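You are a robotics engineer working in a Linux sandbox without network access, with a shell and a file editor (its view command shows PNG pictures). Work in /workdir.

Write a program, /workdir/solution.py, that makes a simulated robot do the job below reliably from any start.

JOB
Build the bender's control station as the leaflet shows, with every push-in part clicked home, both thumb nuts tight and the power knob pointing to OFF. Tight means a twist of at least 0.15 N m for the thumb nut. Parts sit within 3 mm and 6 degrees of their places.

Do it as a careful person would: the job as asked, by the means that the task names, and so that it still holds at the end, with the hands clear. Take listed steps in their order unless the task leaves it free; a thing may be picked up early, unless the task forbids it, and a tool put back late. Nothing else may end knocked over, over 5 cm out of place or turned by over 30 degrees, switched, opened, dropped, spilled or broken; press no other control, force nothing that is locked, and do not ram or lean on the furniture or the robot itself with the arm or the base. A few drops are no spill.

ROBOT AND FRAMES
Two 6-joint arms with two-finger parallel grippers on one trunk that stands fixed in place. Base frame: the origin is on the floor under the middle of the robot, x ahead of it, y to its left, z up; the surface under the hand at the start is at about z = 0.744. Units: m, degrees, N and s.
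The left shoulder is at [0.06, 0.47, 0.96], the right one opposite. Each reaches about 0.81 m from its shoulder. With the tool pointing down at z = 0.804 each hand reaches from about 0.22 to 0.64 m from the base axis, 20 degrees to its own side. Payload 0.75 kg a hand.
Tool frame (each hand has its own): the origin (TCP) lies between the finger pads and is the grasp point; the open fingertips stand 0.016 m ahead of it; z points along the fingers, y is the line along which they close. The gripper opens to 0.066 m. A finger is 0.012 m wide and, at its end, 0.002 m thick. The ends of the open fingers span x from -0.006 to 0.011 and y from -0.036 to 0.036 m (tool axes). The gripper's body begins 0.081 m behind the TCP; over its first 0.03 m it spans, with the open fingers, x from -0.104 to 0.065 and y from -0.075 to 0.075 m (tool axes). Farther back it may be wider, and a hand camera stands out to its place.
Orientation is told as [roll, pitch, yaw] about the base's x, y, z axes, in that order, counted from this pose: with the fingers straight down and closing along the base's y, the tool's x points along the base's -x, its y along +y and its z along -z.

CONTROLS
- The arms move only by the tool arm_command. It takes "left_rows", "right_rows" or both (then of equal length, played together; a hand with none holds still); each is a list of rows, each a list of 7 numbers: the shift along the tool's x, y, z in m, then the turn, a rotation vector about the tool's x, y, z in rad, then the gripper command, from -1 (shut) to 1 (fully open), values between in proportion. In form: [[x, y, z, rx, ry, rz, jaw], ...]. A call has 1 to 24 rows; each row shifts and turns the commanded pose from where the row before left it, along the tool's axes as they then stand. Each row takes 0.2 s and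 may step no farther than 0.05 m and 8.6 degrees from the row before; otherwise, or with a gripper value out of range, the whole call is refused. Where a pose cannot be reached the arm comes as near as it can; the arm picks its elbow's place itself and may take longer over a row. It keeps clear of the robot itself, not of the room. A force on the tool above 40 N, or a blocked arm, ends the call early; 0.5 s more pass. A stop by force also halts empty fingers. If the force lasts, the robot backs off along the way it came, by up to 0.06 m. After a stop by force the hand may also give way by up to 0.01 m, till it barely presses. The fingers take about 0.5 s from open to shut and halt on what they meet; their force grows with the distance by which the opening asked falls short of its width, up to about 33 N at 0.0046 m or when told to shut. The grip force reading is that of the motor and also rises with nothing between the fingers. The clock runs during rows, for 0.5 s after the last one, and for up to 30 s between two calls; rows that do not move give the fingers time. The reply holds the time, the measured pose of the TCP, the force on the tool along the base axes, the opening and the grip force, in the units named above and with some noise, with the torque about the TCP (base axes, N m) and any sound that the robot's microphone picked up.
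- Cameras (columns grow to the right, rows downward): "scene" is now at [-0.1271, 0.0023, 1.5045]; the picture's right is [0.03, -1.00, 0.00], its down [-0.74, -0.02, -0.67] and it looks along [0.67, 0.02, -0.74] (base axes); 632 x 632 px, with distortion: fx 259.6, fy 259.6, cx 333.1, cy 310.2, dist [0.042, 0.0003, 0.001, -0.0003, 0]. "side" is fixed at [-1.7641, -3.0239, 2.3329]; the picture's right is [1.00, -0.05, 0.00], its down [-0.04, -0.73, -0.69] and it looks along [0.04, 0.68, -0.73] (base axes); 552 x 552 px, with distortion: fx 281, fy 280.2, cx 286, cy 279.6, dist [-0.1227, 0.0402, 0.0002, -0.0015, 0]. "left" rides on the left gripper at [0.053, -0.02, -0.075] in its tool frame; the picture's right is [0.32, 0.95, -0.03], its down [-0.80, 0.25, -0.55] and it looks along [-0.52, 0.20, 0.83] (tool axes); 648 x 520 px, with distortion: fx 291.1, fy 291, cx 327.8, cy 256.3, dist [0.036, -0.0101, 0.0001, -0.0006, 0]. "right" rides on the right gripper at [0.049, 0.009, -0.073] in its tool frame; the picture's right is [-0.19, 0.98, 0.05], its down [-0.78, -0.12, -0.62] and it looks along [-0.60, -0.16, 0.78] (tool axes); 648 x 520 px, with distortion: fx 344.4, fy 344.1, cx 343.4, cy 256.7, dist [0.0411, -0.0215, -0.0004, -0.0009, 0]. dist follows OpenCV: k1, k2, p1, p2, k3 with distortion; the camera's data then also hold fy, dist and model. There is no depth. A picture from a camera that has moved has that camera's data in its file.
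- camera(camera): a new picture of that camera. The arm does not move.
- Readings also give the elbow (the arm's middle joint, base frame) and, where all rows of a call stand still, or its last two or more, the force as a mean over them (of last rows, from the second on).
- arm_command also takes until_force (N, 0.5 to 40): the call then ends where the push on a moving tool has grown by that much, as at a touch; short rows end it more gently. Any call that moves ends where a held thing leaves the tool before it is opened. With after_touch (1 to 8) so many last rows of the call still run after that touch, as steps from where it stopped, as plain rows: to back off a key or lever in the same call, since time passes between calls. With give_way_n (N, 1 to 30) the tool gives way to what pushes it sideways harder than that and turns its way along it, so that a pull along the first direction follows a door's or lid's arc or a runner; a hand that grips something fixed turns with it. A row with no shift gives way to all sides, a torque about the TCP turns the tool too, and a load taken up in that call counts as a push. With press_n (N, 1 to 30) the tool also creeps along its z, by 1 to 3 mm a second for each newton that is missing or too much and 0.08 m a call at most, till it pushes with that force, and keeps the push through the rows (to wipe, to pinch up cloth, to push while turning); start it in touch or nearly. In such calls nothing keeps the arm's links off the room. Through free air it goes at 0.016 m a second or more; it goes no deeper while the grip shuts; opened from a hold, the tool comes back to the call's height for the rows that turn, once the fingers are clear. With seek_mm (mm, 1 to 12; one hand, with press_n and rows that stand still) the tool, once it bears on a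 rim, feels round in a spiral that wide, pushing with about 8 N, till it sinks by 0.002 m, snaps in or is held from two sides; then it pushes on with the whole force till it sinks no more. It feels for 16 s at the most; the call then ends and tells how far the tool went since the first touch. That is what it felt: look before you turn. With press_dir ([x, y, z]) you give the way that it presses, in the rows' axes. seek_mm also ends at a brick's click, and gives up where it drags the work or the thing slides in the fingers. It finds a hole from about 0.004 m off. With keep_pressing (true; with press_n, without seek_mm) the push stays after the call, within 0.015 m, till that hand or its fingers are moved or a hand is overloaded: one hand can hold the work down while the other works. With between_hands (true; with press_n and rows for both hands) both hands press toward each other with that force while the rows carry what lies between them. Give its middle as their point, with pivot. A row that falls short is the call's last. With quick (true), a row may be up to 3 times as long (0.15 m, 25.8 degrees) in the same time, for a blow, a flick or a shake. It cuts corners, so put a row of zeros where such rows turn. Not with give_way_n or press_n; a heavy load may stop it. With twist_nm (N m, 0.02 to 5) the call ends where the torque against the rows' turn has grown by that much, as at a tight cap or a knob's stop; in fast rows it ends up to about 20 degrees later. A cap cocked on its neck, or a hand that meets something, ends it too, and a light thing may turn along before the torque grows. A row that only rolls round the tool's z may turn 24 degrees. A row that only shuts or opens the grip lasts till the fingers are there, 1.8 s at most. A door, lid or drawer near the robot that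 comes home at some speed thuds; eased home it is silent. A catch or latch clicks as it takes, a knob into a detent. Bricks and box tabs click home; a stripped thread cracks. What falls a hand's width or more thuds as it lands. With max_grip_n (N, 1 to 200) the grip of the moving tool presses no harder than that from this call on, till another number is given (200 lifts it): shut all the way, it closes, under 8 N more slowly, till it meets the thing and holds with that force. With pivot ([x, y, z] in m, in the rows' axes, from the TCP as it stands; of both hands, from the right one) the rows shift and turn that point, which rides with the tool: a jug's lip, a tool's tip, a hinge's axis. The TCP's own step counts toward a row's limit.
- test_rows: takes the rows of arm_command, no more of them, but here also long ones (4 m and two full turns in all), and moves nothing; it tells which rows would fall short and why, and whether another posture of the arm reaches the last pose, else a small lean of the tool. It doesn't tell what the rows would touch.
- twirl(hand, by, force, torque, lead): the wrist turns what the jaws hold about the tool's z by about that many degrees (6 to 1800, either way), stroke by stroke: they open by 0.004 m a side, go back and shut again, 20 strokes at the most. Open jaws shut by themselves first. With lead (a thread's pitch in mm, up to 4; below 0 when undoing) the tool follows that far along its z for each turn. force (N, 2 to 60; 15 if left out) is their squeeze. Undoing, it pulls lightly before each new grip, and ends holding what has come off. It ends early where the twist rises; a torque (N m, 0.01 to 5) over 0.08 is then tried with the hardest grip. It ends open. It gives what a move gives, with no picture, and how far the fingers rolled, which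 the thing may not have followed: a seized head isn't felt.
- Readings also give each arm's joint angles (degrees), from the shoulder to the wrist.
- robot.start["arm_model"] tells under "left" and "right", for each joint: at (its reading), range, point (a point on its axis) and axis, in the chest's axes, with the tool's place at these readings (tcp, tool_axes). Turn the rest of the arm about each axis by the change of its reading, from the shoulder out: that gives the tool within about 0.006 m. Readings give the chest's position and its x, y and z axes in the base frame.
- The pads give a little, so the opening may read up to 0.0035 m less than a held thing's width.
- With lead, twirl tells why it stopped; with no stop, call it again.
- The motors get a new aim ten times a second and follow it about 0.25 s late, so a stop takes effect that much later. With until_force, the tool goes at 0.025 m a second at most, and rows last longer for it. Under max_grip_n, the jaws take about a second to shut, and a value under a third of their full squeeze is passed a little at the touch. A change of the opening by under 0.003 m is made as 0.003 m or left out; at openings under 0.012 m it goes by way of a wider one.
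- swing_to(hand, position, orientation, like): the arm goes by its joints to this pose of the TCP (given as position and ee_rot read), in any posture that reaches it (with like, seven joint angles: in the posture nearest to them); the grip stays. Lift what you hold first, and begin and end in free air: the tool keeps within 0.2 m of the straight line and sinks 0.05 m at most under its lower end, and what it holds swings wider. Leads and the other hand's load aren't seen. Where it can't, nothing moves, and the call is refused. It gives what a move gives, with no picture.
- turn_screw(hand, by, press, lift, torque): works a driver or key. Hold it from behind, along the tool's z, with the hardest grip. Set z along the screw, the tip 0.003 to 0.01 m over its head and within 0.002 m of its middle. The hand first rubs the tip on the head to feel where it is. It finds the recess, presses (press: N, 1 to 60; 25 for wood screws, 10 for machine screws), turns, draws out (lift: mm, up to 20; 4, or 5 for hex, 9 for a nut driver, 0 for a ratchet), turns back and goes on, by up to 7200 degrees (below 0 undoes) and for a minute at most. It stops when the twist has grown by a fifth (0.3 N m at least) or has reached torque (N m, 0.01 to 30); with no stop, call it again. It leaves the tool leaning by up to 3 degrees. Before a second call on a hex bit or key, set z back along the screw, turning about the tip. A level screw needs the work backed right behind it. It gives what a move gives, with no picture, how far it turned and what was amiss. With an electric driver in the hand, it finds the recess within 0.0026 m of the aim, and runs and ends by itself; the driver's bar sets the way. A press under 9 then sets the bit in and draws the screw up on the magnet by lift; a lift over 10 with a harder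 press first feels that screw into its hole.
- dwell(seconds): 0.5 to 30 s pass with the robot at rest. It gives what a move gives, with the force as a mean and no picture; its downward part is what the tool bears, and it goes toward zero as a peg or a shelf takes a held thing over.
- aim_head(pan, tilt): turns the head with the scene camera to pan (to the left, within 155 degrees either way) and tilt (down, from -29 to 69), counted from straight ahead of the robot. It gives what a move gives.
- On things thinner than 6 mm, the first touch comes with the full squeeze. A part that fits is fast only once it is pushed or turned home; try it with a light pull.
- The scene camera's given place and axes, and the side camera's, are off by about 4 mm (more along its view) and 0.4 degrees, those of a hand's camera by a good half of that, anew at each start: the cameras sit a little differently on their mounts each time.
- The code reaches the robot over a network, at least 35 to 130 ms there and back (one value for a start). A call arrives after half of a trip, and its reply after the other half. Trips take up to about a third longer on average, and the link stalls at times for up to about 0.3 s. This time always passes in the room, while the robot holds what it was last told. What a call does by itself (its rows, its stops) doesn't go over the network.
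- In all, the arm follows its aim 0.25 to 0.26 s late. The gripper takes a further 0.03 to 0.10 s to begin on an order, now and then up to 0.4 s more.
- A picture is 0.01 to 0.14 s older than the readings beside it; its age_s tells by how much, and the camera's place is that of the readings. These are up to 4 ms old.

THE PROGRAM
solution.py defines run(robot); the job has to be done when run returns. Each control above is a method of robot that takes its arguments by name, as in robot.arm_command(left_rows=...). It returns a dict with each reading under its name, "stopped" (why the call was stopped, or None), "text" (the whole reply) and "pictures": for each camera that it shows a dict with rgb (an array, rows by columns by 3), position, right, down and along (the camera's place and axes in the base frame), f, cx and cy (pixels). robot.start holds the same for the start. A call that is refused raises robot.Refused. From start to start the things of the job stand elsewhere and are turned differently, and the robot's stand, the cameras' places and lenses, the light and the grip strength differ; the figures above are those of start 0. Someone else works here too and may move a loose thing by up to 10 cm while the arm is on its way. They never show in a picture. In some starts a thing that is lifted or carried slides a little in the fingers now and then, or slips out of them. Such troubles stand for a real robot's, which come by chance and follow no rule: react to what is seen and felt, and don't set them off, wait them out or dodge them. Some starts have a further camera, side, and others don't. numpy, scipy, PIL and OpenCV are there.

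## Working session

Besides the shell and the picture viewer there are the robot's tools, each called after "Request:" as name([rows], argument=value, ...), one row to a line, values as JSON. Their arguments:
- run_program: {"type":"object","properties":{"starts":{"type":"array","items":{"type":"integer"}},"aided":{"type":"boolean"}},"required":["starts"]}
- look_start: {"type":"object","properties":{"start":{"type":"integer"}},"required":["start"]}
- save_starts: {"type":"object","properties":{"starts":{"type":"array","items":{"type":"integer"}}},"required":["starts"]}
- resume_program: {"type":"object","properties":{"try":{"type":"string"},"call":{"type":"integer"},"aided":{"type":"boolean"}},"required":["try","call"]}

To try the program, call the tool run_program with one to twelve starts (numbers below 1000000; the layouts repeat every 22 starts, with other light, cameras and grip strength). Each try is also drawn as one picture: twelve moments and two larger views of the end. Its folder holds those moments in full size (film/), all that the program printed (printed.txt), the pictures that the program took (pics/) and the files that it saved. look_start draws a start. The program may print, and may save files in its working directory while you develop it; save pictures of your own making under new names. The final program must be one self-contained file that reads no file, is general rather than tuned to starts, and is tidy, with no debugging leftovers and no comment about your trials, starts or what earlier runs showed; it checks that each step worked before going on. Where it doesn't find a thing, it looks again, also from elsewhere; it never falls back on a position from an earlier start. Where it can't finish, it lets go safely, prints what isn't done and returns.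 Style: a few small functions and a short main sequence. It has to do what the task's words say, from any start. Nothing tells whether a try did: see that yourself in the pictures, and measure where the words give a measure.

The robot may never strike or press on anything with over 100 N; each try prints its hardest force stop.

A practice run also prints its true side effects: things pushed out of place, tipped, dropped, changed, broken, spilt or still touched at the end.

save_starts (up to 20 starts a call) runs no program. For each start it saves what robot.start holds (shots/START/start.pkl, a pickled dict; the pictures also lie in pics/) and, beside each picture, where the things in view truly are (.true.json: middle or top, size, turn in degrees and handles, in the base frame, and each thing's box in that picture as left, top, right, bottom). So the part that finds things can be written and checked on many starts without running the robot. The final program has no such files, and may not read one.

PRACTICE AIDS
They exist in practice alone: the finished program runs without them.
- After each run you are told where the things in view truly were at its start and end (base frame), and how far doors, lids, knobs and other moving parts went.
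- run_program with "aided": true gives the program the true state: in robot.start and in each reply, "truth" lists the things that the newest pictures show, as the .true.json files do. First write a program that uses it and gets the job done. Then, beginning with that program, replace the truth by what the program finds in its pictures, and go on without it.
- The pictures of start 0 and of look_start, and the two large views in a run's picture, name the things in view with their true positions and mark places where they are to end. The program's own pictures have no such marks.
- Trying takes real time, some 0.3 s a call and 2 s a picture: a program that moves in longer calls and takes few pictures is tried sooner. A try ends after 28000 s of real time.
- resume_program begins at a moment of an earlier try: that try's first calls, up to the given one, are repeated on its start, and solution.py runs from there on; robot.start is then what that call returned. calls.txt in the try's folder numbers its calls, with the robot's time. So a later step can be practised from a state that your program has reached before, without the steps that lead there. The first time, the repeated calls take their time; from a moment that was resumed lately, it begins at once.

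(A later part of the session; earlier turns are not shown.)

```bash
cd /workdir/src; cat p1_geo.py p3_vis.py
```

```text
"""Builds the bender's control station with two soft arms and their hand cameras.

Lengths are in millimetres, angles in radians, poses are 4 x 4 matrices in the base frame.
"""
from contextlib import suppress
from copy import copy
from functools import cache, cached_property
from itertools import product

import cv2
import numpy as np
from scipy.spatial import ConvexHull
from scipy.spatial.transform import Rotation

# ---------------------------------------------------------------- geometry

DEG = np.pi / 180
X, Y, Z = 0, 1, 2
inv, norm = np.linalg.inv, np.linalg.norm


class Failed(Exception):
    """A step did not work, but may when it is tried again."""


class Hopeless(Exception):
    """The job cannot be finished."""


def pose(rot=np.eye(3), at=(0, 0, 0)):
    out = np.zeros(np.broadcast_shapes(np.shape(rot)[:-2], np.shape(at)[:-1]) + (4, 4))
    out[..., :3, :3], out[..., :3, 3], out[..., 3, 3] = rot, at, 1
    return out


def shift(x=0, y=0, z=0):
    return pose(at=np.stack(np.broadcast_arrays(x, y, z), -1))


def turn(axis, angle):
    out = np.tile(np.eye(4), np.shape(angle) + (1, 1))
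    i, j = (axis + 1) % 3, (axis + 2) % 3
    out[..., i, i] = out[..., j, j] = np.cos(angle)
    out[..., j, i], out[..., i, j] = np.sin(angle), -np.sin(angle)
    return out


def apply(T, points):
    return np.asarray(points, float) @ np.swapaxes(T[..., :3, :3], -1, -2) + (T[..., None, :3, 3] if T.ndim > 2 else T[:3, 3])


def twist(T):
    return np.concatenate([T[..., :3, 3], Rotation.from_matrix(T[..., :3, :3]).as_rotvec()], -1)


def nudge(v):
    return pose(Rotation.from_rotvec(v[..., 3:]).as_matrix(), v[..., :3])


def blend(a, b, share):
    """Poses on the straight way from a to b."""
    return a @ nudge(np.multiply.outer(share, twist(inv(a) @ b)))


def flat(x, y, z, yaw):
    return shift(x, y, z) @ turn(Z, yaw)


def yaw_of(T):
    return np.arctan2(T[..., 1, 0], T[..., 0, 0])


def wrap(angle):
    return (angle + np.pi) % (2 * np.pi) - np.pi


def tilt_of(T):
    return np.arccos(np.clip(T[..., 2, 2], -1, 1))


def unit(v):
    return v / (norm(v, axis=-1, keepdims=True) + 1e-12)


# ---------------------------------------------------------------- kinematics

DOWN = pose(np.diag([-1.0, 1, -1]))
HANDED = {"left": -1, "right": 1}
SHOULDER = {"left": np.array([60, 470, 960.1]), "right": np.array([60, -470, 960.1])}
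UPPER, CRANK, FOREARM, HAND = np.hypot(300, 60), np.arctan2(60, 300), 299.6, 199.5
JOINT_LOW = np.array([-100, -70, 24, -100, 14, -172]) * DEG
JOINT_HIGH = np.array([100, 70, 160, 100, 121, 172]) * DEG


def forward(side, q):
    g, q = HANDED[side], np.moveaxis(q, -1, 0)
    elbow = pose(at=SHOULDER[side]) @ turn(Z, g * q[0]) @ turn(Y, q[1]) @ shift(60, 0, 300)
    wrist = elbow @ turn(Y, q[2] - np.pi / 2) @ shift(FOREARM)
    return wrist @ turn(X, g * q[3]) @ turn(Y, q[4]) @ turn(X, g * q[5]) @ turn(Y, np.pi / 2) @ shift(z=HAND)


def inverse(side, T):
    g, w = HANDED[side], T[..., :3, 3] - HAND * T[..., :3, 2] - SHOULDER[side]
    bearing, d = np.arctan2(w[..., 1], w[..., 0]), norm(w, axis=-1)
    lift = np.arccos(np.clip((UPPER**2 + d * d - FOREARM**2) / (2 * UPPER * d), -1, 1))
    shoulder = np.arccos(w[..., 2] / d) - lift - CRANK
    elbow = np.arccos(np.clip((d * d - UPPER**2 - FOREARM**2) / (2 * UPPER * FOREARM), -1, 1)) + CRANK
    M = turn(Y, np.pi / 2 - shoulder - elbow) @ turn(Z, -bearing) @ T @ turn(Y, -np.pi / 2)
    return np.stack([g * bearing, shoulder, elbow, g * np.arctan2(M[..., 1, 0], -M[..., 2, 0]),
                     np.arccos(np.clip(M[..., 0, 0], -1, 1)), g * np.arctan2(M[..., 0, 1], M[..., 0, 2])], -1)


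def slack(q):
    """How far the joints are inside their working ranges."""
    return np.minimum(q - JOINT_LOW, JOINT_HIGH - q).min(-1)


def jacobian(side, q, point=(0, 0, 0)):
    T = forward(side, q + np.r_[np.zeros((1, 6)), 1e-5 * np.eye(6)]) @ pose(at=point)
    return np.c_[T[1:, :3, 3] - T[0, :3, 3], twist(T[1:] @ inv(T[0]))[:, 3:]].T / 1e-5


def leaning(at, bearing, lean, spin=0):
    """A tool pose whose fingers lean toward the bearing."""
    return pose(at=at) @ turn(Z, bearing) @ turn(Y, -lean) @ DOWN @ turn(Z, spin)


# ---------------------------------------------------------------- fitting shapes to pictures

PAD, TABLE = 80, 744.0
# How far a fit may stray from its guess, along and about the three axes.
ANYWHERE, LEVEL, ON_TABLE = (20, 20, 20, 0.1, 0.1, 0.1), (5, 5, 0.4, 0.003, 0.003, 0.1), (10, 10, 0.01, 1e-4, 1e-4, 0.1)
HELD_FAST, SLID = (0.7, 0.4, 0.03, 1e-3, 1e-3, 0.015), (2, 0.4, 1.5, 0.004, 0.004, 0.015)
NEARLY, EXACTLY = (1.5, 1.5, 1.5, 0.004, 0.004, 0.004), (0.15, 0.15, 0.03, 1e-3, 1e-3, 1e-3)
PROPPED = (1.5, 1.5, 1.5, 0.1, 0.1, 0.1)


def on_table(points):
    return (abs(points[..., 0] - 550) < 350) & (abs(points[..., 1]) < 600)


class View:
    """One picture, with its camera's place, and the floor on which things are looked for in it."""

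    level, floor = TABLE, staticmethod(on_table)

    def __init__(self, picture):
        self.rgb, self.lens = picture["rgb"], np.array(picture["dist"], float)
        self.focal, self.centre = np.array([picture["f"], picture["fy"]]), np.array([picture["cx"], picture["cy"]])
        axes = Rotation.from_matrix(np.transpose([picture["right"], picture["down"], picture["along"]]))
        self.told = self.camera = pose(axes.as_matrix(), np.multiply(picture["position"], 1000))
        self.clear = np.zeros(self.rgb.shape[:2], np.uint8)
        self.clear[3:-3, 3:-3] = 1
        self.brightness = np.percentile(self.rgb[::8, ::8], 60) + 1
        self.glare = cv2.erode(np.uint8(cv2.blur(self.rgb, (3, 3)).min(2) > 245), np.ones((7, 7)))

    def project(self, points):
        p = apply(inv(self.camera), points)
        x, y = (p[..., k] / np.maximum(p[..., 2], 5) for k in (0, 1))
        k1, k2, p1, p2, _ = self.lens
        r2 = np.minimum(x * x + y * y, 2.2)
        radial = 1 + k1 * r2 + k2 * r2 * r2
        return np.stack([x * radial + 2 * p1 * x * y + p2 * (r2 + 2 * x * x),
                         y * radial + 2 * p2 * x * y + p1 * (r2 + 2 * y * y)], -1) * self.focal + self.centre

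    def rays(self, pixels):
        matrix = np.array([[self.focal[0], 0, self.centre[0]], [0, self.focal[1], self.centre[1]], [0, 0, 1]])
        xy = cv2.undistortPoints(np.array(pixels, float).reshape(-1, 1, 2), matrix, self.lens)[:, 0]
        return unit(np.c_[xy, np.ones(len(xy))]) @ self.camera[:3, :3].T

    def cast(self, pixels, z):
        """Where the pixels' rays meet the height z."""
        rays = self.rays(pixels)
        return self.camera[:3, 3] + rays * (z - self.camera[2, 3]) / np.minimum(rays[:, 2:], -1e-3)

    def paint(self, mask, solids, value=1, rim=0):
        for solid in solids:
            outline = cv2.convexHull((self.project(solid).clip(-9e3, 9e3) * 16).astype(np.int32))
            cv2.fillConvexPoly(mask, outline, value, shift=4)
            if rim:
                cv2.polylines(mask, [outline], True, value, 2 * rim, shift=4)
        return mask

    def without(self, solids):
        """The same view, blind where the solids are."""
        view = copy(self)
        view.image, view.hues, view.edge_maps = self.image, self.hues, self.edge_maps
        view.clear = self.paint(self.clear.copy(), solids, 0, rim=2)
        return view

    def shows(self, pixels):
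        return marked(self.clear, pixels)

    def washes_out(self, kind):
        return kind.hue == "white" and self.brightness > 235

    def edges(self, shape, T, scale, most=2000):
        """The edge points in view, their pixels, normals in the picture and weights, and their share of all."""
        index = shape.visible((inv(T) @ self.camera)[:3, 3] / scale, most)
        shown = self.shows(self.project(apply(T, shape.points[index] * scale)))
        index = index[shown]
        points = shape.points[index] * scale
        pixels = self.project(apply(T, points))
        run = self.project(apply(T, points + shape.runs[index] * 0.1)) - pixels
        return points, pixels, unit(run)[:, ::-1] * [-1, 1], np.minimum(norm(run, axis=1) * 10 / 3, 1), len(index) / max(len(shown), 1)

    def profiles(self, pixels, normals, reach):
        """Offsets along the normals, and how the picture changes there."""
        steps, total = np.arange(-reach - 1, reach + 1.1, 0.5), 0
        for aside in (-1, 0, 1):
            at = ((pixels + aside * normals[:, ::-1] * [1, -1])[:, None] + steps[:, None] * normals[:, None]).astype(np.float32)
            total = total + cv2.remap(self.image, at, None, cv2.INTER_CUBIC, borderMode=cv2.BORDER_REPLICATE) / 3
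        return steps[1:-1], total[:, 2:] - total[:, :-2]

    def outline(self, shape, T, scale):
        """A window of the picture, and in it the masks of the shape and of a band round it."""
        solids = [apply(T, solid * scale) for solid in shape.solids]
        pixels = self.project(np.vstack(solids))
        (x0, y0), (x1, y1) = np.clip([pixels.min(0) - 6, pixels.max(0) + 7], 0, self.clear.shape[::-1]).astype(int)
        window = np.s_[min(y0, y1 - 1) if y1 else 0:max(y1, 1), min(x0, x1 - 1) if x1 else 0:max(x1, 1)]
        inside = self.paint(np.zeros_like(self.clear), solids)[window]
        band = cv2.dilate(inside, np.ones((9, 9))) - inside
        return window, inside * self.clear[window], band * self.clear[window]

    def contrast(self, kind, T, scale):
        """How much more of the kind's hue there is in its outline than round it."""
        window, inside, band = self.outline(kind.shape, T, scale)
        weights = inside / (inside.sum() + 1) - band / (band.sum() + 1)
        return max((self.hues[kind.hue][window] * weights).sum(), 0.6 * (self.hues["any"][window] * weights).sum())

    @cached_property
    def image(self):
        """The picture, brightened if it is dark, and with its highlights stretched if it is overexposed."""
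        levels, gain, stretch = np.arange(256), max(100 / self.brightness, 1), 80 * ramp(self.brightness, 215, 240)
        curve = 22 * np.sqrt(levels * gain + 10) + stretch * ramp(levels, 205, 255) ** 2
        return cv2.GaussianBlur(np.float32(curve)[self.rgb], (0, 0), 0.7)

    @cached_property
    def edge_maps(self):
        """How strong the edges are, for eight directions."""
        gx, gy = cv2.Sobel(self.image, -1, 1, 0) / 8, cv2.Sobel(self.image, -1, 0, 1) / 8
        xx, xy, yy = (gx * gx).sum(2), (gx * gy).sum(2), (gy * gy).sum(2)
        strength = (xx + yy) / (xx + yy + 36 + cv2.GaussianBlur(xx + yy, (0, 0), 2))
        angle = np.arctan2(2 * xy, xx - yy) / 2
        return [np.pad(cv2.GaussianBlur(strength * (np.cos(angle - k * np.pi / 8) ** 6 - 0.15), (0, 0), 1.2) * self.clear, PAD)
                for k in range(8)]

    @cached_property
    def hues(self):
        """For each hue, how far each pixel has it; the floor's colour is the yardstick."""
        light = 2 * np.log(self.image)
        small = cv2.blur(light, (8, 8))[4::8, 4::8]
        pixels = np.indices(small.shape[:2]).reshape(2, -1).T[:, ::-1] * 8 + 4
        bare = (self.floor(self.cast(pixels, self.level)) & self.shows(pixels)).reshape(small.shape[:2])
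        usual = np.median(small[bare] if bare.any() else small[0], 0)
        bare = np.float32(bare & ((small - usual).std(2) < 0.06) & (abs(small - usual).max(2) < 0.7))
        ground = (cv2.GaussianBlur(small * bare[..., None], (0, 0), 5) + 1e-3 * usual) / (cv2.GaussianBlur(bare, (0, 0), 5) + 1e-3)[..., None]
        red, green, blue = np.moveaxis(light - cv2.resize(ground, light.shape[1::-1]), 2, 0)
        greenish, warm = ramp(np.minimum(green - red + 0.05, green - blue), 0.13, 0.28), ramp(red - blue, 0.38, 0.62)
        reddish, dim = ramp(red - 1.4 * green + 0.4 * blue, 0.47, 0.72), ramp(-green, 0.35, 0.7)
        untinted, plain = ramp(red - blue, 0.08, 0.18), (1 - greenish) * (1 - ramp(red - blue, 0.45, 0.7))
        bright = np.maximum(ramp(green, 0.2, 0.4), ramp(np.float32(self.rgb[..., 0]), 230, 242) * ramp(red, 0.06, 0.15))
        shadow = ramp(blue - red, -0.1, 0.05) * (self.floor is on_table)
        return {"green": greenish, "red": warm * reddish, "amber": warm * (1 - reddish), "any": np.max([untinted, dim, greenish], 0),
                "white": plain * (1 - dim) * np.maximum(untinted, bright), "black": plain * dim * (1 - shadow)}


def marked(mask, pixels):
    x, y = np.moveaxis(pixels.round().clip(0, np.subtract(mask.shape[::-1], 1)).astype(int), -1, 0)
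    return mask[y, x] > 0


def ramp(value, low, high):
    return np.clip((value - low) / (high - low), 0, 1)


def nearest_peaks(steps, slope, blur):
    """For each profile the offset of the likeliest edge, and a weight from 0 to 1."""
    a, b, c = slope[:, :-2], slope[:, 1:-1], slope[:, 2:]
    offset = steps[1:-1] + 0.25 * np.clip((a - c) / (a - 2 * b + c - 1e-6), -1, 1)
    weight = ((b > a) & (b >= c)) * b * b / (b * b + 100) * np.exp(-0.5 * (offset / blur) ** 2)
    best = np.arange(len(b)), weight.argmax(1)
    return offset[best], weight[best]


def refine(view, shape, T, scale, blurs=(3, 3, 2, 2, 1.5, 1.5, 1, 1, 1), doubt=ANYWHERE, frame=np.eye(4)):
    """Pulls the shape's edges onto the picture's: the pose, the share of edges found, and its information."""
    axes = np.kron(np.eye(2), (inv(frame) @ T)[:3, :3])
    first, hold = T, axes.T @ np.diag(np.power(doubt, -2.0)) @ axes
    for blur in blurs:
        points, pixels, normals, length, _ = view.edges(shape, T, scale)
        if len(points) < 12:
            return first, 0, hold
        steps, slope = view.profiles(pixels, normals, int(2.5 * blur + 1))
        offset, found = nearest_peaks(steps, norm(slope, axis=2), blur)
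        J = ((view.project(apply(T @ nudge(np.eye(6) * 1e-4), points)) - pixels) * normals).sum(2) / 1e-4
        weighted = J * found * length / blur**2
        information = weighted @ J.T + hold
        T = T @ nudge(np.linalg.solve(information, weighted @ offset + hold @ twist(inv(T) @ first)))
    return T, np.where(marked(view.glare, pixels), 0.45, found) @ length / length.sum(), information


def slide(view, kind, poses, scale, reach, level=True):
    """Slides each pose's outline over the picture, on its level or round the camera; gives the best spots, best first."""
    hue, size, results = np.pad(view.hues[kind.hue], PAD), 2 * reach + 1, []
    for T in poses:
        _, pixels, normals, length, share = view.edges(kind.shape, T, scale, 200)
        if share < 0.08:
            continue
        (rows, columns), inside, band = view.outline(kind.shape, T, scale)
        patch = hue[rows.start + PAD - reach:rows.stop + PAD + reach, columns.start + PAD - reach:columns.stop + PAD + reach]
        votes = 0.3 * cv2.matchTemplate(patch, np.float32(inside / (inside.sum() + 1) - band / (band.sum() + 1)), cv2.TM_CCORR)
        bins = np.round(np.arctan2(normals[:, 1], normals[:, 0]) * 8 / np.pi).astype(int) % 8
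        for (x, y), k, weight in zip((pixels.round().astype(int) + PAD - reach).tolist(), bins, (length / length.sum()).tolist()):
            votes += weight * view.edge_maps[k][y:y + size, x:x + size]
        middle, eye = apply(T, kind.shape.middle * scale), view.camera[:3, 3]
        move = np.array(np.unravel_index(votes.argmax(), votes.shape))[::-1] - reach
        ray = view.rays(view.project(middle) + move)[0]
        along = pose(at=eye + ray * (middle[2] - eye[2]) / min(ray[2], -1e-3) - middle)
        around = nudge(np.r_[eye, np.cross(unit(middle - eye), ray)]) @ pose(at=-eye)
        results.append((votes.max() * min(share + 0.2, 1), (along if level else around) @ T))
    return [T for _, T in sorted(results, key=lambda r: -r[0])]


def spot(view, kind):
    """Searches the head camera's whole picture for a big thing: its pose, its scale and how well it fits."""
    poses = [flat(x, y, TABLE, yaw * DEG) for x in range(320, 900, 130) for y in range(-455, 500, 130) for yaw in range(-170, 0, 10)]
    poses, fits = [T for T in slide(view, kind, poses, 1.02, 30) if on_table(T[:3, 3])][:10], []
    for scale in np.arange(0.9, 1.16, 0.05):
        for T in slide(view, kind, [T @ turn(Z, yaw * DEG) for T in poses for yaw in (-4, 0, 4)], scale, 12)[:3]:
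            T, score, _ = refine(view, kind.shape, T, scale, (2, 1.5, 1, 1), ON_TABLE)
            fits.append((T, scale, score + view.contrast(kind, T, scale) / 2))
    return max(fits, key=lambda fit: fit[2])


def variants(view, T, count):
    """Poses like T, a little nearer or farther and a little turned."""
    spread = range(-count, count + 1)
    return [pose(at=(T - view.camera)[:3, 3] * 0.033 * far) @ T @ turn(Z, 3 * DEG * yaw) for far in spread for yaw in spread]


def locate(view, kind, T, scale, reach, doubt=ANYWHERE):
    """Fits a big thing that is within about reach pixels of where it is expected."""
    near = [T]
    if reach > 20:
        rough = [guess for level in (True, False) for guess in slide(view, kind, variants(view, T, reach // 20), scale, reach, level)[:1]]
        near = [variant for guess in rough for variant in variants(view, guess, reach // 25)]
    guesses = [T] + slide(view, kind, near, scale, min(reach, 12))[:4]
    return max((refine(view, kind.shape, T, scale, (4, 3, 3, 3, 2, 2, 2, 1.5, 1.5, 1, 1, 1), doubt) for T in guesses), key=lambda fit: fit[1])


def match(view, kind, T, scale, reach):
    """Fits a part that lies on the view's floor within reach pixels of T: its pose and how well it fits."""
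    doubt, share = (ON_TABLE, 0.5) if view.floor is on_table else (PROPPED, 0.25)
    for T in slide(view, kind, [T], scale, reach):
        T, score, _ = refine(view, kind.shape, T, scale, (2, 1.5, 1, 1), doubt)
        return T, (1 - share) * score + share * view.contrast(kind, T, scale)
    return T, 0


def blobs(view, hue):
    """The places over the floor where the picture has a patch of the hue that could be a part."""
    mask = cv2.morphologyEx(np.uint8(view.hues[hue] * view.clear > 0.6), cv2.MORPH_OPEN, np.ones((5, 5)))
    depth, places = cv2.distanceTransform(cv2.morphologyEx(mask, cv2.MORPH_CLOSE, np.ones((7, 7))), cv2.DIST_L2, 3), []
    while depth.max() > 4:
        row, column = np.unravel_index(depth.argmax(), depth.shape)
        at = view.cast((column, row), view.level + 15)[0]
        grain = norm(at - view.camera[:3, 3]) / view.focal[0]
        if view.floor(at) and grain < 1.2 and 3.5 < depth.max() * grain < 30:
            places.append(at)
        cv2.circle(depth, (int(column), int(row)), int(max(26 / grain, 2 * depth.max())), 0, -1)
    return places


def finger_offset(view, tool, opening):
    """How far the camera sits from its told place on the hand, from where it sees the fingers."""
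    share = np.linspace(0, 1, 14)[:, None, None]
    points, ahead = (on_fingers(FINGER_EDGES[:, 0] * (1 - s) + FINGER_EDGES[:, 1] * s, opening).reshape(-1, 3)
                     for s in (share, share + 1e-3))
    outward, offset = np.repeat([[-1, 1], [1, -1]], len(points) // 2, 0), np.zeros(3)
    for reach in (36, 30, 20, 12, 8, 5, 3, 3):
        pixels = view.project(apply(tool, points - offset))
        normals = unit(view.project(apply(tool, ahead - offset)) - pixels)[:, ::-1] * outward
        steps, slope = view.profiles(pixels, normals, reach)
        miss, weight = nearest_peaks(steps, slope.mean(2).clip(0) / 5, reach)
        J = ((view.project(apply(tool, points - offset - 0.01 * np.eye(3)[:, None])) - pixels) * normals).sum(2) / 0.01
        step = np.zeros(3)
        for _ in range(5):
            weighted = J * weight * view.shows(pixels) / (1 + ((miss - step @ J) * 6 / reach) ** 2)
            step = np.linalg.solve(weighted @ J.T + np.eye(3) / 6, weighted @ miss - offset / 6)
        offset += step
    return offset
```

```bash
cd /workdir/src; cat p4_arm.py p5_cal.py p6_bench.py
```

```text
# ---------------------------------------------------------------- arms

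WIDE, TOUCH, CLICKS = 66, 7, ("snap", "click", "pop")
STIFFNESS, LIFTER = np.array([2.0, 3.7, 4.0, 2.0, 2.3, 1.0]) * 1000 / DEG, np.eye(6)[1]


def friction_lead(q, way):
    """How far the motors' aim has to be ahead of joints that are to move the given ways."""
    load = np.sin(q[1] + CRANK)
    middle = np.array([0, -0.7 - 1.1 * load, -0.45, 0, 0, 0])
    return (middle + way * np.array([0.08, 0.7 + 0.45 * abs(load), 0.3, 0.12, 0.22, 0.15])) * DEG


def true_tool(side, errors, q):
    """The tool's pose for joint readings q, given the joints' offsets and the shoulder's."""
    return pose(at=SHOULDER[side]) @ nudge(errors[6:12]) @ pose(at=-SHOULDER[side]) @ forward(side, q + errors[:6])


class Arm:
    """One arm, moved in true coordinates, with its joints' friction allowed for."""

    def __init__(self, robot, side, leaflet):
        self.robot, self.side, self.leaflet, self.errors = robot, side, leaflet, np.zeros(18)
        self.jaw, self.clicked, self.adrift = WIDE, False, True
        self.read(robot.start)
        self.aim, self.goal = self.q - np.array([0, 0.9, 0.3, 0, 0, 0]) * DEG, self.q
        self.way, self.trim = np.zeros(6), np.zeros(6)
        view = View(robot.start["pictures"][side])
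        self.told_mount = inv(self.tool) @ view.told
        self.mount = pose(at=finger_offset(view, self.tool, self.opening)) @ self.told_mount
        self.body = body_points(self.mount)

    def read(self, reply):
        side = self.side
        rot = Rotation.from_euler("xyz", reply[side + "_ee_rot"], degrees=True).as_matrix()
        self.q = inverse(side, pose(rot, np.multiply(reply[side + "_position"], 1000)) @ DOWN)
        self.opening = reply[side + "_width"] * 1000
        self.force = np.array(reply.get(side + "_mean force", reply[side + "_wrist_force"]))
        self.torque = reply[side + "_torque"][2]
        self.listen(reply)

    def listen(self, reply):
        self.clicked |= any(sound in line for line in reply["text"].splitlines() if line.startswith("heard") for sound in CLICKS)

    @property
    def tool(self):
        return true_tool(self.side, self.errors, self.q)

    def joints(self, T):
        seat = pose(at=SHOULDER[self.side])
        return inverse(self.side, seat @ inv(nudge(self.errors[6:12])) @ inv(seat) @ T) - self.errors[:6]

    def bearing(self, at):
        return np.arctan2(at[1] - SHOULDER[self.side][1], at[0] - SHOULDER[self.side][0])

    def intrusion(self, tools):
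        """How far the open hand would reach into the margin in front of the leaflet's stand."""
        hand = np.vstack([self.body, *on_fingers(FINGER, WIDE)])
        x, y, z = np.moveaxis(apply(inv(self.leaflet.pose) @ tools, hand) / self.leaflet.scale, -1, 0)
        return np.min([245 - abs(x), y + 40 - z / 1.6, 290 - z], 0).max(-1).clip(0)

    def look(self):
        reply = self.robot.camera(camera=self.side)
        self.listen(reply)
        view = View(reply["pictures"][self.side])
        view.arm, view.q = self, inverse(self.side, view.told @ inv(self.told_mount))
        view.tool = true_tool(self.side, self.errors, view.q)
        view.camera = view.tool @ nudge(self.errors[12:]) @ self.mount
        view.paint(view.clear, apply(view.tool, on_fingers(FINGER, self.opening)), 0, rim=4)
        return view

    def send(self, aims, rest=0, **options):
        """Plays the motors' aims as rows; tells whether all were played."""
        rows, last = [], self.aim
        for aim in aims:
            way = forward(self.side, np.linspace(last, aim, 9))
            shifted, turned = 8 * norm(twist(inv(way[:-1]) @ way[1:]).reshape(-1, 2, 3), axis=2).max(0)
            count = int(max(shifted / 46, turned / ((23 if (aim == last)[:5].all() else 8) * DEG))) + 1
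            poses, last = forward(self.side, np.linspace(last, aim, count + 1)), aim
            rows += list(twist(inv(poses[:-1]) @ poses[1:]) / [1000, 1000, 1000, 1, 1, 1])
        rows = [[*map(float, row.round(9)), float(2 * self.jaw / WIDE - 1)] for row in rows + [np.zeros(6)] * rest]
        self.aim = last
        for first in range(0, len(rows), 24):
            reply = self.robot.arm_command(**{self.side + "_rows": rows[first:first + 24]}, **options)
            self.read(reply)
            self.adrift |= bool(reply["stopped"]) or "out of reach" in reply["text"]
            if reply["stopped"]:
                self.aim = self.goal = self.q
                return False
        return True

    def anchor(self):
        """Sets the motors' aim outright. Rows only add to it: small errors pile up, and after a stop it is not known."""
        was = self.tool  #D
        T = forward(self.side, self.aim) @ DOWN
        angles = Rotation.from_matrix(T[:3, :3]).as_euler("xyz", degrees=True)
        with suppress(self.robot.Refused):
            self.read(self.robot.swing_to(hand=self.side, position=(T[:3, 3] / 1000).tolist(), orientation=angles.tolist()))
            self.adrift = False
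            print(Spy.n, self.side, *off(self.tool, was), *(self.trim / DEG).round(2), file=open('anchor.txt', 'a'))  #D

    def follow(self, path, touching=False, **options):
        """Takes the joints along the path, and learns from how far they end off it."""
        aims, edge = [], self.goal
        for q in path:
            moving = abs(q - edge) > np.where((q - edge) * self.way > 0, 0, 0.3 * DEG)
            self.way, edge = np.where(moving, np.sign(q - edge), self.way), np.where(moving, q, edge)
            aims.append(q + friction_lead(q, self.way) + self.trim)
        self.goal = path[-1]
        done = self.send(aims, **options)
        if done and not touching and self.force[2] < TOUCH:
            self.trim = (self.trim + 0.5 * (self.goal - self.q)).clip(-DEG, DEG)
        return done

    def line(self, T, pace=20, **options):
        """Moves the tool straight to T, by at most about pace in a row."""
        start = true_tool(self.side, self.errors, self.goal)
        step = twist(inv(start) @ T)
        count = int(1.5 * max(norm(step[:3]), norm(step[3:]) * 330) / pace) + 1
        return self.follow(self.joints(blend(start, T, eased(count))), **options)

    def swing(self, T, pace=45):
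        """Moves the joints evenly to T, with the tool's height changing evenly too, and drawn back where it passes the leaflet."""
        if self.adrift:
            self.anchor()
        goal = self.joints(T)
        count = int(1.5 * max(norm(T[:3, 3] - self.tool[:3, 3]), abs(goal - self.q).max() * 330) / pace) + 2
        share = eased(count)
        poses = true_tool(self.side, self.errors, self.q + np.outer(share, goal - self.q))
        poses[:, 2, 3] = self.tool[2, 3] + share * (T[2, 3] - self.tool[2, 3])
        for _ in range(20):
            depth = self.intrusion(poses)
            poses[:, 0, 3] -= 10 * np.sin(np.pi * share) * (depth.max() > max(depth[0], depth[-1]) + 1)
        if not self.follow(self.joints(poses)):
            raise Failed(f"the {self.side} arm met something")
        self.anchor()

    def bear(self, T, point, force, rows=2, rest=0):
        """Pushes down through a point of the tool, by aiming the soft joints beyond the pose T."""
        self.goal = q = self.joints(T)
        give = -force * jacobian(self.side, q + self.errors[:6], point)[2] / STIFFNESS
        return self.send(np.linspace(self.aim, q + friction_lead(q, LIFTER) + self.trim * LIFTER + give, rows + 1)[1:], rest)

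    def relax(self):
        self.goal, self.way = self.q, np.zeros(6)
        self.follow([self.q], touching=True)

    def roll(self, angle, step=23 * DEG, **options):
        """Rolls the wrist alone to the angle, which grows clockwise."""
        aim = np.r_[self.aim[:5], HANDED[self.side] * angle]
        done = self.send(np.linspace(self.aim, aim, int(abs(aim[5] - self.aim[5]) / step) + 2)[1:], **options)
        self.goal = self.q
        return done

    def grip(self, opening, **options):
        self.jaw = np.clip(opening, 0, WIDE)
        self.send([], rest=1, **options)


def eased(count):
    return (1 - np.cos(np.arange(1, count + 1) * np.pi / count)) / 2


# ---------------------------------------------------------------- calibration


class Calibration:
    """Finds the arms' errors, the table's height and the kit's scale from many views of the big parts."""

    SPREAD = np.r_[np.array([1.5, 1, 1, 3, 3, 3]) * DEG, [4] * 3, [0.4 * DEG] * 3, [0.3] * 3, [0.25 * DEG] * 3]
    NOISE = np.diag([0.15] * 3 + [0.08 * DEG] * 3) ** 2

    def __init__(self, arms):
        self.arms, self.table, self.scale = arms, TABLE, 1.0
        self.places, self.sightings = np.zeros((0, 3)), {arm: [] for arm in arms}

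    def new_place(self, T):
        self.places = np.r_[self.places, [[T[0, 3], T[1, 3], yaw_of(T)]]]
        return len(self.places) - 1

    def place(self, index):
        x, y, yaw = self.places[index]
        return flat(x, y, self.table, yaw)

    def add(self, view, T, information, index, height=0):
        seen = inv(view.camera) @ T
        weight = np.linalg.cholesky(inv(inv(information) + self.NOISE)).T
        self.sightings[view.arm].append((view.q, seen[:3, :3], seen[:3, 3] / self.scale, weight, index, height))
        self.solve()

    def misses(self, state):
        (table, scale), places, out = state[36:38], state[38:].reshape(-1, 3), []
        for arm, errors in zip(self.arms, state[:36].reshape(2, 18)):
            if self.sightings[arm]:
                q, rot, at, weight, index, height = map(np.array, zip(*self.sightings[arm]))
                seen = true_tool(arm.side, errors, q) @ nudge(errors[12:]) @ arm.mount @ pose(rot, at * scale)
                x, y, yaw = places[index].T
                out.append(np.einsum("nij,nj->ni", weight, twist(inv(seen) @ flat(x, y, table + height * scale, yaw))))
        return np.vstack(out)

    def solve(self):
        state = np.r_[self.arms[0].errors, self.arms[1].errors, self.table, self.scale, self.places.ravel()]
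        usual = np.r_[np.zeros(36), TABLE, 1, state[38:]]
        hold = np.r_[self.SPREAD, self.SPREAD, 12, 0.06, np.tile([100, 100, 1], len(self.places))] ** -2.0
        for tolerance in (100, 30, 10, 5, 4):
            miss = self.misses(state)
            J = np.array([(self.misses(state + d) - miss).ravel() / 1e-6 for d in np.eye(len(state)) * 1e-6])
            weighted = J / np.repeat(1 + (norm(miss, axis=1) / tolerance) ** 2, 6)
            state -= np.linalg.solve(weighted @ J.T + np.diag(hold), weighted @ miss.ravel() + hold * (state - usual))
        self.arms[0].errors, self.arms[1].errors = state[:36].reshape(2, 18)
        (self.table, self.scale), self.places = state[36:38], state[38:].reshape(-1, 3)



# ---------------------------------------------------------------- what is on the table

CRUISE = 135
STANDS = [(290, 25, 0, 0), (270, 30, 40, 0), (260, 35, -45, -35), (250, 35, 60, 35),
          (250, 35, 0, 35), (250, 30, -40, 0), (250, 35, 0, -35), (230, 15, 0, 0)]
NEAR_STANDS = [(230, 0, 0, 0), (220, 5, 70, 20), (220, 5, -70, -20)]


class Thing:
    """A thing that has been seen, with its pose and the parts that are fitted to it."""

    def __init__(self, kind, T, scale):
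        self.kind, self.pose, self.scale, self.fitted = kind, T, scale, []

    @property
    def middle(self):
        return apply(self.pose, self.kind.shape.middle * self.scale)

    @property
    def parts(self):
        return [Thing(kind, self.seat(at), self.scale) for kind, at in self.fitted]

    @property
    def fittings(self):
        return [solid for part in self.parts for solid in part.solids]

    @property
    def solids(self):
        return [apply(self.pose, solid * self.scale) for solid in self.kind.shape.solids] + self.fittings

    def seat(self, at):
        return self.pose @ pose(at=np.multiply(at, self.scale))

    def covers(self, points):
        return abs(apply(inv(self.pose), points)[..., :2] / (120, 60)).max(-1) < self.scale

    def near(self, other):
        return norm((self.middle - other.middle)[:2]) < 18

    def hides(self, view, points):
        eye, *points = apply(inv(self.pose), np.vstack([view.camera[:3, 3], points])) / self.scale
        return self.kind.shape.hides(eye, np.array(points), 3)


class Bench:
    """The arms, and all that is known of the table."""

    def __init__(self, robot):
        self.leaflet, self.cover, self.base = self.big = [Thing(kind, np.eye(4), 1) for kind in (LEAFLET_KIND, COVER_KIND, BASE_KIND)]
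        self.robot, self.arms = robot, [Arm(robot, side, self.leaflet) for side in HANDED]
        self.cal, self.out = Calibration(self.arms), list(self.arms)
        self.station, self.loose, self.astray = self.base, [], []
        self.reserved, self.cleared, self.shunned = [], [], []  # floor to keep free, and tool poses in which a step failed
        self.hold = self.last_seen = None

    def rise(self, arm, load=0):
        while arm.tool[2, 3] < self.cal.table + CRUISE + load - 15:
            if not arm.line(shift(z=self.cal.table + CRUISE + load - arm.tool[2, 3]) @ arm.tool):
                raise Failed(f"the {arm.side} hand is caught")

    def park(self, but=None):
        for arm in [arm for arm in self.out if arm is not but]:
            self.rise(arm)
            arm.swing(leaning(SHOULDER[arm.side] + (225, 0, 50), 0, 0))
            self.out.remove(arm)

    def travel(self, arm, T, load=0):
        """Takes one hand over everything to T, with the other hand out of the way."""
        self.park(arm)
        self.out, lift = [arm], self.cal.table + CRUISE + load - T[2, 3]
        self.rise(arm, load)
        arm.swing(shift(z=max(lift, 0)) @ T, 30 if self.hold else 45)
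        if lift > 0 and not arm.line(T):
            raise Failed(f"the {arm.side} arm met something")

    def look_at(self, arm, at, distance, lean=0, spin=0, aside=0):
        """A picture from the nearest pose to the asked one that the arm can take, or None."""
        eye, arm.jaw = arm.mount[:3, 3], WIDE
        for more in range(0, 50, 5):
            T = leaning((0, 0, 0), arm.bearing(at) + aside * DEG, (lean + more) * DEG, spin * DEG)
            gaze, T[:3, 3] = apply(T, unit([14, 0, 15] - eye)), at - apply(T, eye)
            T[:3, 3] -= gaze * max(distance + more, (self.cal.table + CRUISE - T[2, 3]) / max(-gaze[2], 0.3))
            if slack(arm.joints(T)) > 3 * DEG and T[0, 3] > 200 and abs(T[1, 3] - 100 * T[1, 2]) < 520 and not arm.intrusion(T):
                self.travel(arm, T)
                return arm.look()

    def watch(self, hold):
        """A picture from the side, by the free hand, of a thing that is held over the station."""
        arm, at, station = self.arms[hold.arm is self.arms[0]], hold.pose[:3, 3], self.station
        toward = turn(Z, arm.bearing(at))[:3, 0]
        x, y, _ = at - toward * (212 + max(170 * hold.arm.tool[:3, 2] @ toward, 0))
        self.out, arm.jaw = list(self.arms), WIDE
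        arm.swing(leaning((x, y, self.cal.table + CRUISE), arm.bearing(at), 20 * DEG))
        view = arm.look().without(apply(hold.arm.tool, on_fingers(FINGER, hold.arm.opening)))
        seen = locate(view.without(station.fittings + hold.thing.solids), station.kind, station.pose, station.scale, 8, NEARLY)
        dbg(' watch %.2f' % seen[1], off(seen[0], station.pose))  #D
        view.camera = station.pose @ inv(seen[0]) @ view.camera
        return view

    def faces(self, view, points):
        """Whether the view shows each point from near, and well clear of the big things."""
        points = np.reshape(points, (-1, 3))
        shown = view.shows(view.project(points[:, None] + np.r_[np.eye(3), -np.eye(3)] * 7)).all(1)
        hidden = np.any([big.hides(view, points) for big in self.big if view.floor is on_table], 0)
        return shown & ~hidden & (norm(points - view.camera[:3, 3], axis=1) < 350)

    def find_big(self, things):
        """Finds big things roughly, with the head's camera."""
        self.park()
        for pan, tilt in (0, 46), (18, 52), (-18, 40):
            self.robot.aim_head(pan=pan, tilt=tilt)
            view, scores = View(self.robot.camera(camera="scene")["pictures"]["scene"]), []
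            for thing in self.big:
                if thing in things:
                    thing.pose, thing.scale, score = spot(view, thing.kind)
                    scores.append(score)
                    dbg(thing.kind.name, tw(thing.pose), '%.2f %.2f' % (thing.scale, score))  #D
                view = view.without(thing.solids)
            if min(scores) > 0.65:
                return
        raise Failed("the base, the cover or the leaflet is not in sight")

    def measure(self, thing, arms, stands):
        """Looks at a big thing from several sides, which tells its pose and the arms' errors."""
        index, count = self.cal.new_place(thing.pose), 0
        height = COVER_KIND.seats[0][2] if self.cover is thing is self.station else 0
        for arm, stand in product(sorted(arms, key=lambda arm: arm not in self.out), stands):
            if view := self.look_at(arm, thing.middle, *stand):
                reach = 75 if len(self.cal.sightings[arm]) < 3 or not count else 40
                T, score, information = locate(view, thing.kind, thing.pose, self.cal.scale, reach)
                pre = off(T, thing.pose)  #D
                if score > 0.58 - 0.01 * len(thing.fitted):
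                    self.cal.add(view, T, information, index, height)
                    thing.pose, count = self.cal.place(index) @ shift(z=height * self.cal.scale), count + 1
                    self.base.scale = self.cover.scale = self.cal.scale
                dbg(' measure', thing.kind.name, arm.side, stand, 'score %.2f' % score, pre, 'scale %.3f table %.1f' % (self.cal.scale, self.cal.table))  #D
        return count > 0

    def find_closely(self, thing, arms, stands):
        if not self.measure(thing, arms, stands):
            self.find_big([thing])
            if not self.measure(thing, arms, stands):
                raise Failed(f"the {thing.kind.name} is not in sight")

    def survey(self):
        """Finds the big things, and has both arms learn their errors from them."""
        self.find_big(self.big)
        self.cal.scale = (self.cover.scale + self.base.scale) / 2
        for thing in self.base, self.base, self.cover:
            if arms := [arm for arm in self.arms[::-1] if len(self.cal.sightings[arm]) < 5]:
                self.find_closely(thing, arms, STANDS)
        self.find_closely(self.cover, self.arms, NEAR_STANDS)

    def missing(self):
        known = [thing.kind for thing in self.loose + self.base.parts + self.cover.parts]
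        return [kind for kind in PARTS if known.count(kind) < len(kind.seats)]

    def floored(self, view, on_station=False):
        """The view, set to look for parts that lie on the table or on the station."""
        view.level = self.cal.table + on_station * (66 if self.station is self.cover else 13) * self.cal.scale
        view.floor = self.station.covers if on_station else on_table
        return view

    def find_parts(self, needed=None):
        """Looks over the table from several sides, first where a part was lost, until none is missing."""
        cells = np.array(list(product(range(215, 780, 45), range(-540, 541, 45), [self.cal.table + 15])))
        cells = cells[~self.base.covers(cells) & ~self.cover.covers(cells)]
        nearness = np.exp(-(norm(cells[:, None] - cells, axis=2) / 90) ** 2)
        rounds = [] if self.last_seen is None else [(2 * (norm((cells - self.last_seen)[:, :2], axis=1) < 150), 0.5, 0)]
        seen, busy, views = np.zeros(len(cells)), np.zeros(len(cells)), []
        for wanted, least, border in rounds + [(1.5, 0.5, 0), (3, 0.47, 250), (4.5, 0.44, -250)]:
            while self.missing() and (lack := (wanted + 2 * busy - seen).clip(0, 1)).any():
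                k = np.argmax(lack * (nearness @ lack).clip(0, 5) * [1 + (self.arms[int(at[1] < border)] in self.out) for at in cells])
                arm, aside = self.arms[int(cells[k, 1] < border)], (0, 35, -35)[len(views) % 3]
                seen += nearness[k] ** 2 / 2
                if view := self.look_at(arm, cells[k], 215, 10, 0, aside) or self.look_at(arm, cells[k], 215, -20, aside):
                    views.append(copy(self.floored(view)))
                    seen += self.faces(view, cells)
                    for _, at in self.patches(view, self.loose):
                        busy[norm(cells - at, axis=1).argmin()] = 1
            if self.missing():  #D
                dbg('search', len(views), 'views', [k.name for k in self.missing()][:3]); keep('search', self, views)  #D
            self.recognise(views, least)
            if self.missing() and (rounds or needed):
                self.search_station()
        if needed and needed not in [thing.kind for thing in self.loose]:
            raise Hopeless(f"no {needed.name} is to be found")

    def search_station(self):
        """Looks for parts that have fallen on the station. White ones show there by their edges alone."""
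        views = [self.look_at(arm, self.station.middle + (0, y, 0), 170, 5, spin, aside)
                 for arm in self.arms for y, spin, aside in ((-60, 0, 30), (0, 40, 0), (0, -40, 0), (60, 0, -30))]
        dbg('station search'); keep('station', self, [v for v in views if v])  #D
        views = [self.floored(view, True) for view in views if view]
        likely, pale = self.near_seats(), [kind for kind in self.missing() if kind.hue == "white"]
        for view, x, y in product(views[::3], range(-108, 109, 18), range(-45, 46, 18)):
            at = np.r_[apply(self.station.pose, (x, y, 0))[:2], view.level + 8]
            if self.faces(view, at)[0]:
                likely += [part for _, part in self.guesses(view, pale, at) if not any(map(part.near, self.station.parts))]
        self.recognise(views, 0.52 if self.station is self.base else 0.445, likely)

    def near_seats(self):
        """The missing parts as they would stand in their empty seats or beside them."""
        station, sides = self.station, [(0, 0, 1), (0, 0, 7), *ring(44, 3, n=8)]
        return [Thing(kind, station.seat(np.add(at, side)), station.scale) for kind in self.missing()
                for at, side in product(kind.seats, sides) if (kind, at) not in station.fitted and (kind in INNER) == (station is self.base)]

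    def patches(self, view, known):
        """Each patch in the view that might be a missing part: the kinds that have its hue, and its place."""
        known = known + self.station.parts + (self.big if view.floor is on_table else [])
        return [([kind for kind in self.missing() if kind.hue == hue], at)
                for hue in sorted({kind.hue for kind in self.missing()}) for at in blobs(view, hue)
                if self.faces(view, at)[0] and not any(thing.hides(view, view.cast(view.project(at), view.level))[0] for thing in known)]

    def guesses(self, view, kinds, at):
        """The kinds' parts at about that place, each in each way of lying, with how well they fit."""
        scale = self.cal.scale
        for kind in kinds:
            for rest in kind.rests:
                x, y, _ = view.cast(view.project(at), Thing(kind, kind.lying(rest, 0, (0, 0, view.level), scale), scale).middle[2])[0]
                yaws = np.arange(0, 360 / (kind.turns if abs(rest[2, 2]) > 0.99 else 1), 15) * DEG
                for T in slide(view, kind, [kind.lying(rest, yaw, (x, y, view.level), scale) for yaw in yaws], scale, 16)[:1]:
                    T, score = match(view, kind, T, scale, 2)
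                    if score > 0.45:
                        yield score, Thing(kind, T, scale)

    def recognise(self, views, least, likely=()):
        """Adds the missing parts that explain the patches best in all the views together. Works on copies, to save memory."""
        guessed, scores = [], {part: [] for part in likely}
        for view in map(copy, views):
            for kinds, at in self.patches(view, self.loose + [part for score, part in guessed if score > 0.76]):
                guessed += self.guesses(view, kinds, at)
        for _, part in sorted(guessed, key=lambda guess: -guess[0]):
            if sum(part.near(other) and part.kind is other.kind and part.pose[2, :3] @ other.pose[2, :3] > 0.99 for other in scores) < 2:
                scores[part] = []
        for blur, view, part in product((6, 4, 2), views, scores):
            if view.floor is not on_table and self.faces(view, part.middle)[0]:
                part.pose = refine(view, part.kind.shape, part.pose, part.scale, (blur, blur), PROPPED)[0]
        for view in map(copy, views):
            for part in scores:
                if self.faces(view, part.middle)[0]:
                    score = match(view, part.kind, part.pose, part.scale, 5)[1]
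                    if score > 0.5 or not view.washes_out(part.kind):
                        scores[part].append(score)
        rating = {part: np.mean(sorted(its)[len(its) // 4:] + [0.35]) - 0.04 * (tilt_of(part.pose) > 0.3) for part, its in scores.items()}
        for part in sorted(rating, key=rating.get, reverse=True):
            if not any(map(part.near, self.loose)) and rating[part] > .42: dbg('  cand %.2f' % rating[part], part.kind.name, part.middle.round(), 'tilt %.0f' % (tilt_of(part.pose) / DEG), len(scores[part]), part.kind in self.missing())  #D
            if rating[part] > least and part.kind in self.missing() and not any(map(part.near, self.loose)):
                self.loose.append(part)

    def check(self, view, thing, solids=()):
        """Corrects a thing's pose by a close view; one that is not there is given up for lost."""
        eye = view.camera[:3, 3]
        if thing in self.big:
            view = view.without(list(solids) + thing.fittings)
            T, score, _ = locate(view, thing.kind, thing.pose, thing.scale, 12, LEVEL)
            if score < 0.68:
                near = [thing.pose @ flat(x, y, 0, yaw * DEG) for x, y, yaw in product(range(-24, 25, 8), range(-24, 25, 8), (-5, 0, 5))]
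                for guess in slide(view, thing.kind, near, thing.scale, 12)[:5]:
                    T, score = max((T, score), locate(view, thing.kind, guess, thing.scale, 6, LEVEL)[:2], key=lambda fit: fit[1])
        else:
            nearer = [other for other in self.loose + self.station.parts if norm(other.middle - eye) < norm(thing.middle - eye)]
            view = self.floored(view, self.station.covers(thing.middle)).without([solid for other in nearer for solid in other.solids])
            T, score = match(view, thing.kind, match(view, thing.kind, thing.pose, thing.scale, 20)[0], thing.scale, 2)
            for rival, part in self.guesses(view, [thing.kind], Thing(thing.kind, T, thing.scale).middle):
                if rival > score + 0.06:
                    T, score = part.pose, rival - 0.06
        dbg(' check', thing.kind.name, '%.2f' % score, off(T, thing.pose)); snap('check', view, [(thing.kind.shape, T, thing.scale)], thing.kind.name, thing.pose)  #D
        if score < (0.52 if thing in self.big else 0.42 - 0.2 * view.washes_out(thing.kind)):
            self.lose(thing)
        thing.pose = T

    def lose(self, thing):
        if thing in self.loose:
            self.loose.remove(thing)
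            self.last_seen = thing.middle
        else:
            self.astray.append(thing)
        raise Failed(f"the {thing.kind.name} is not where it was")
```

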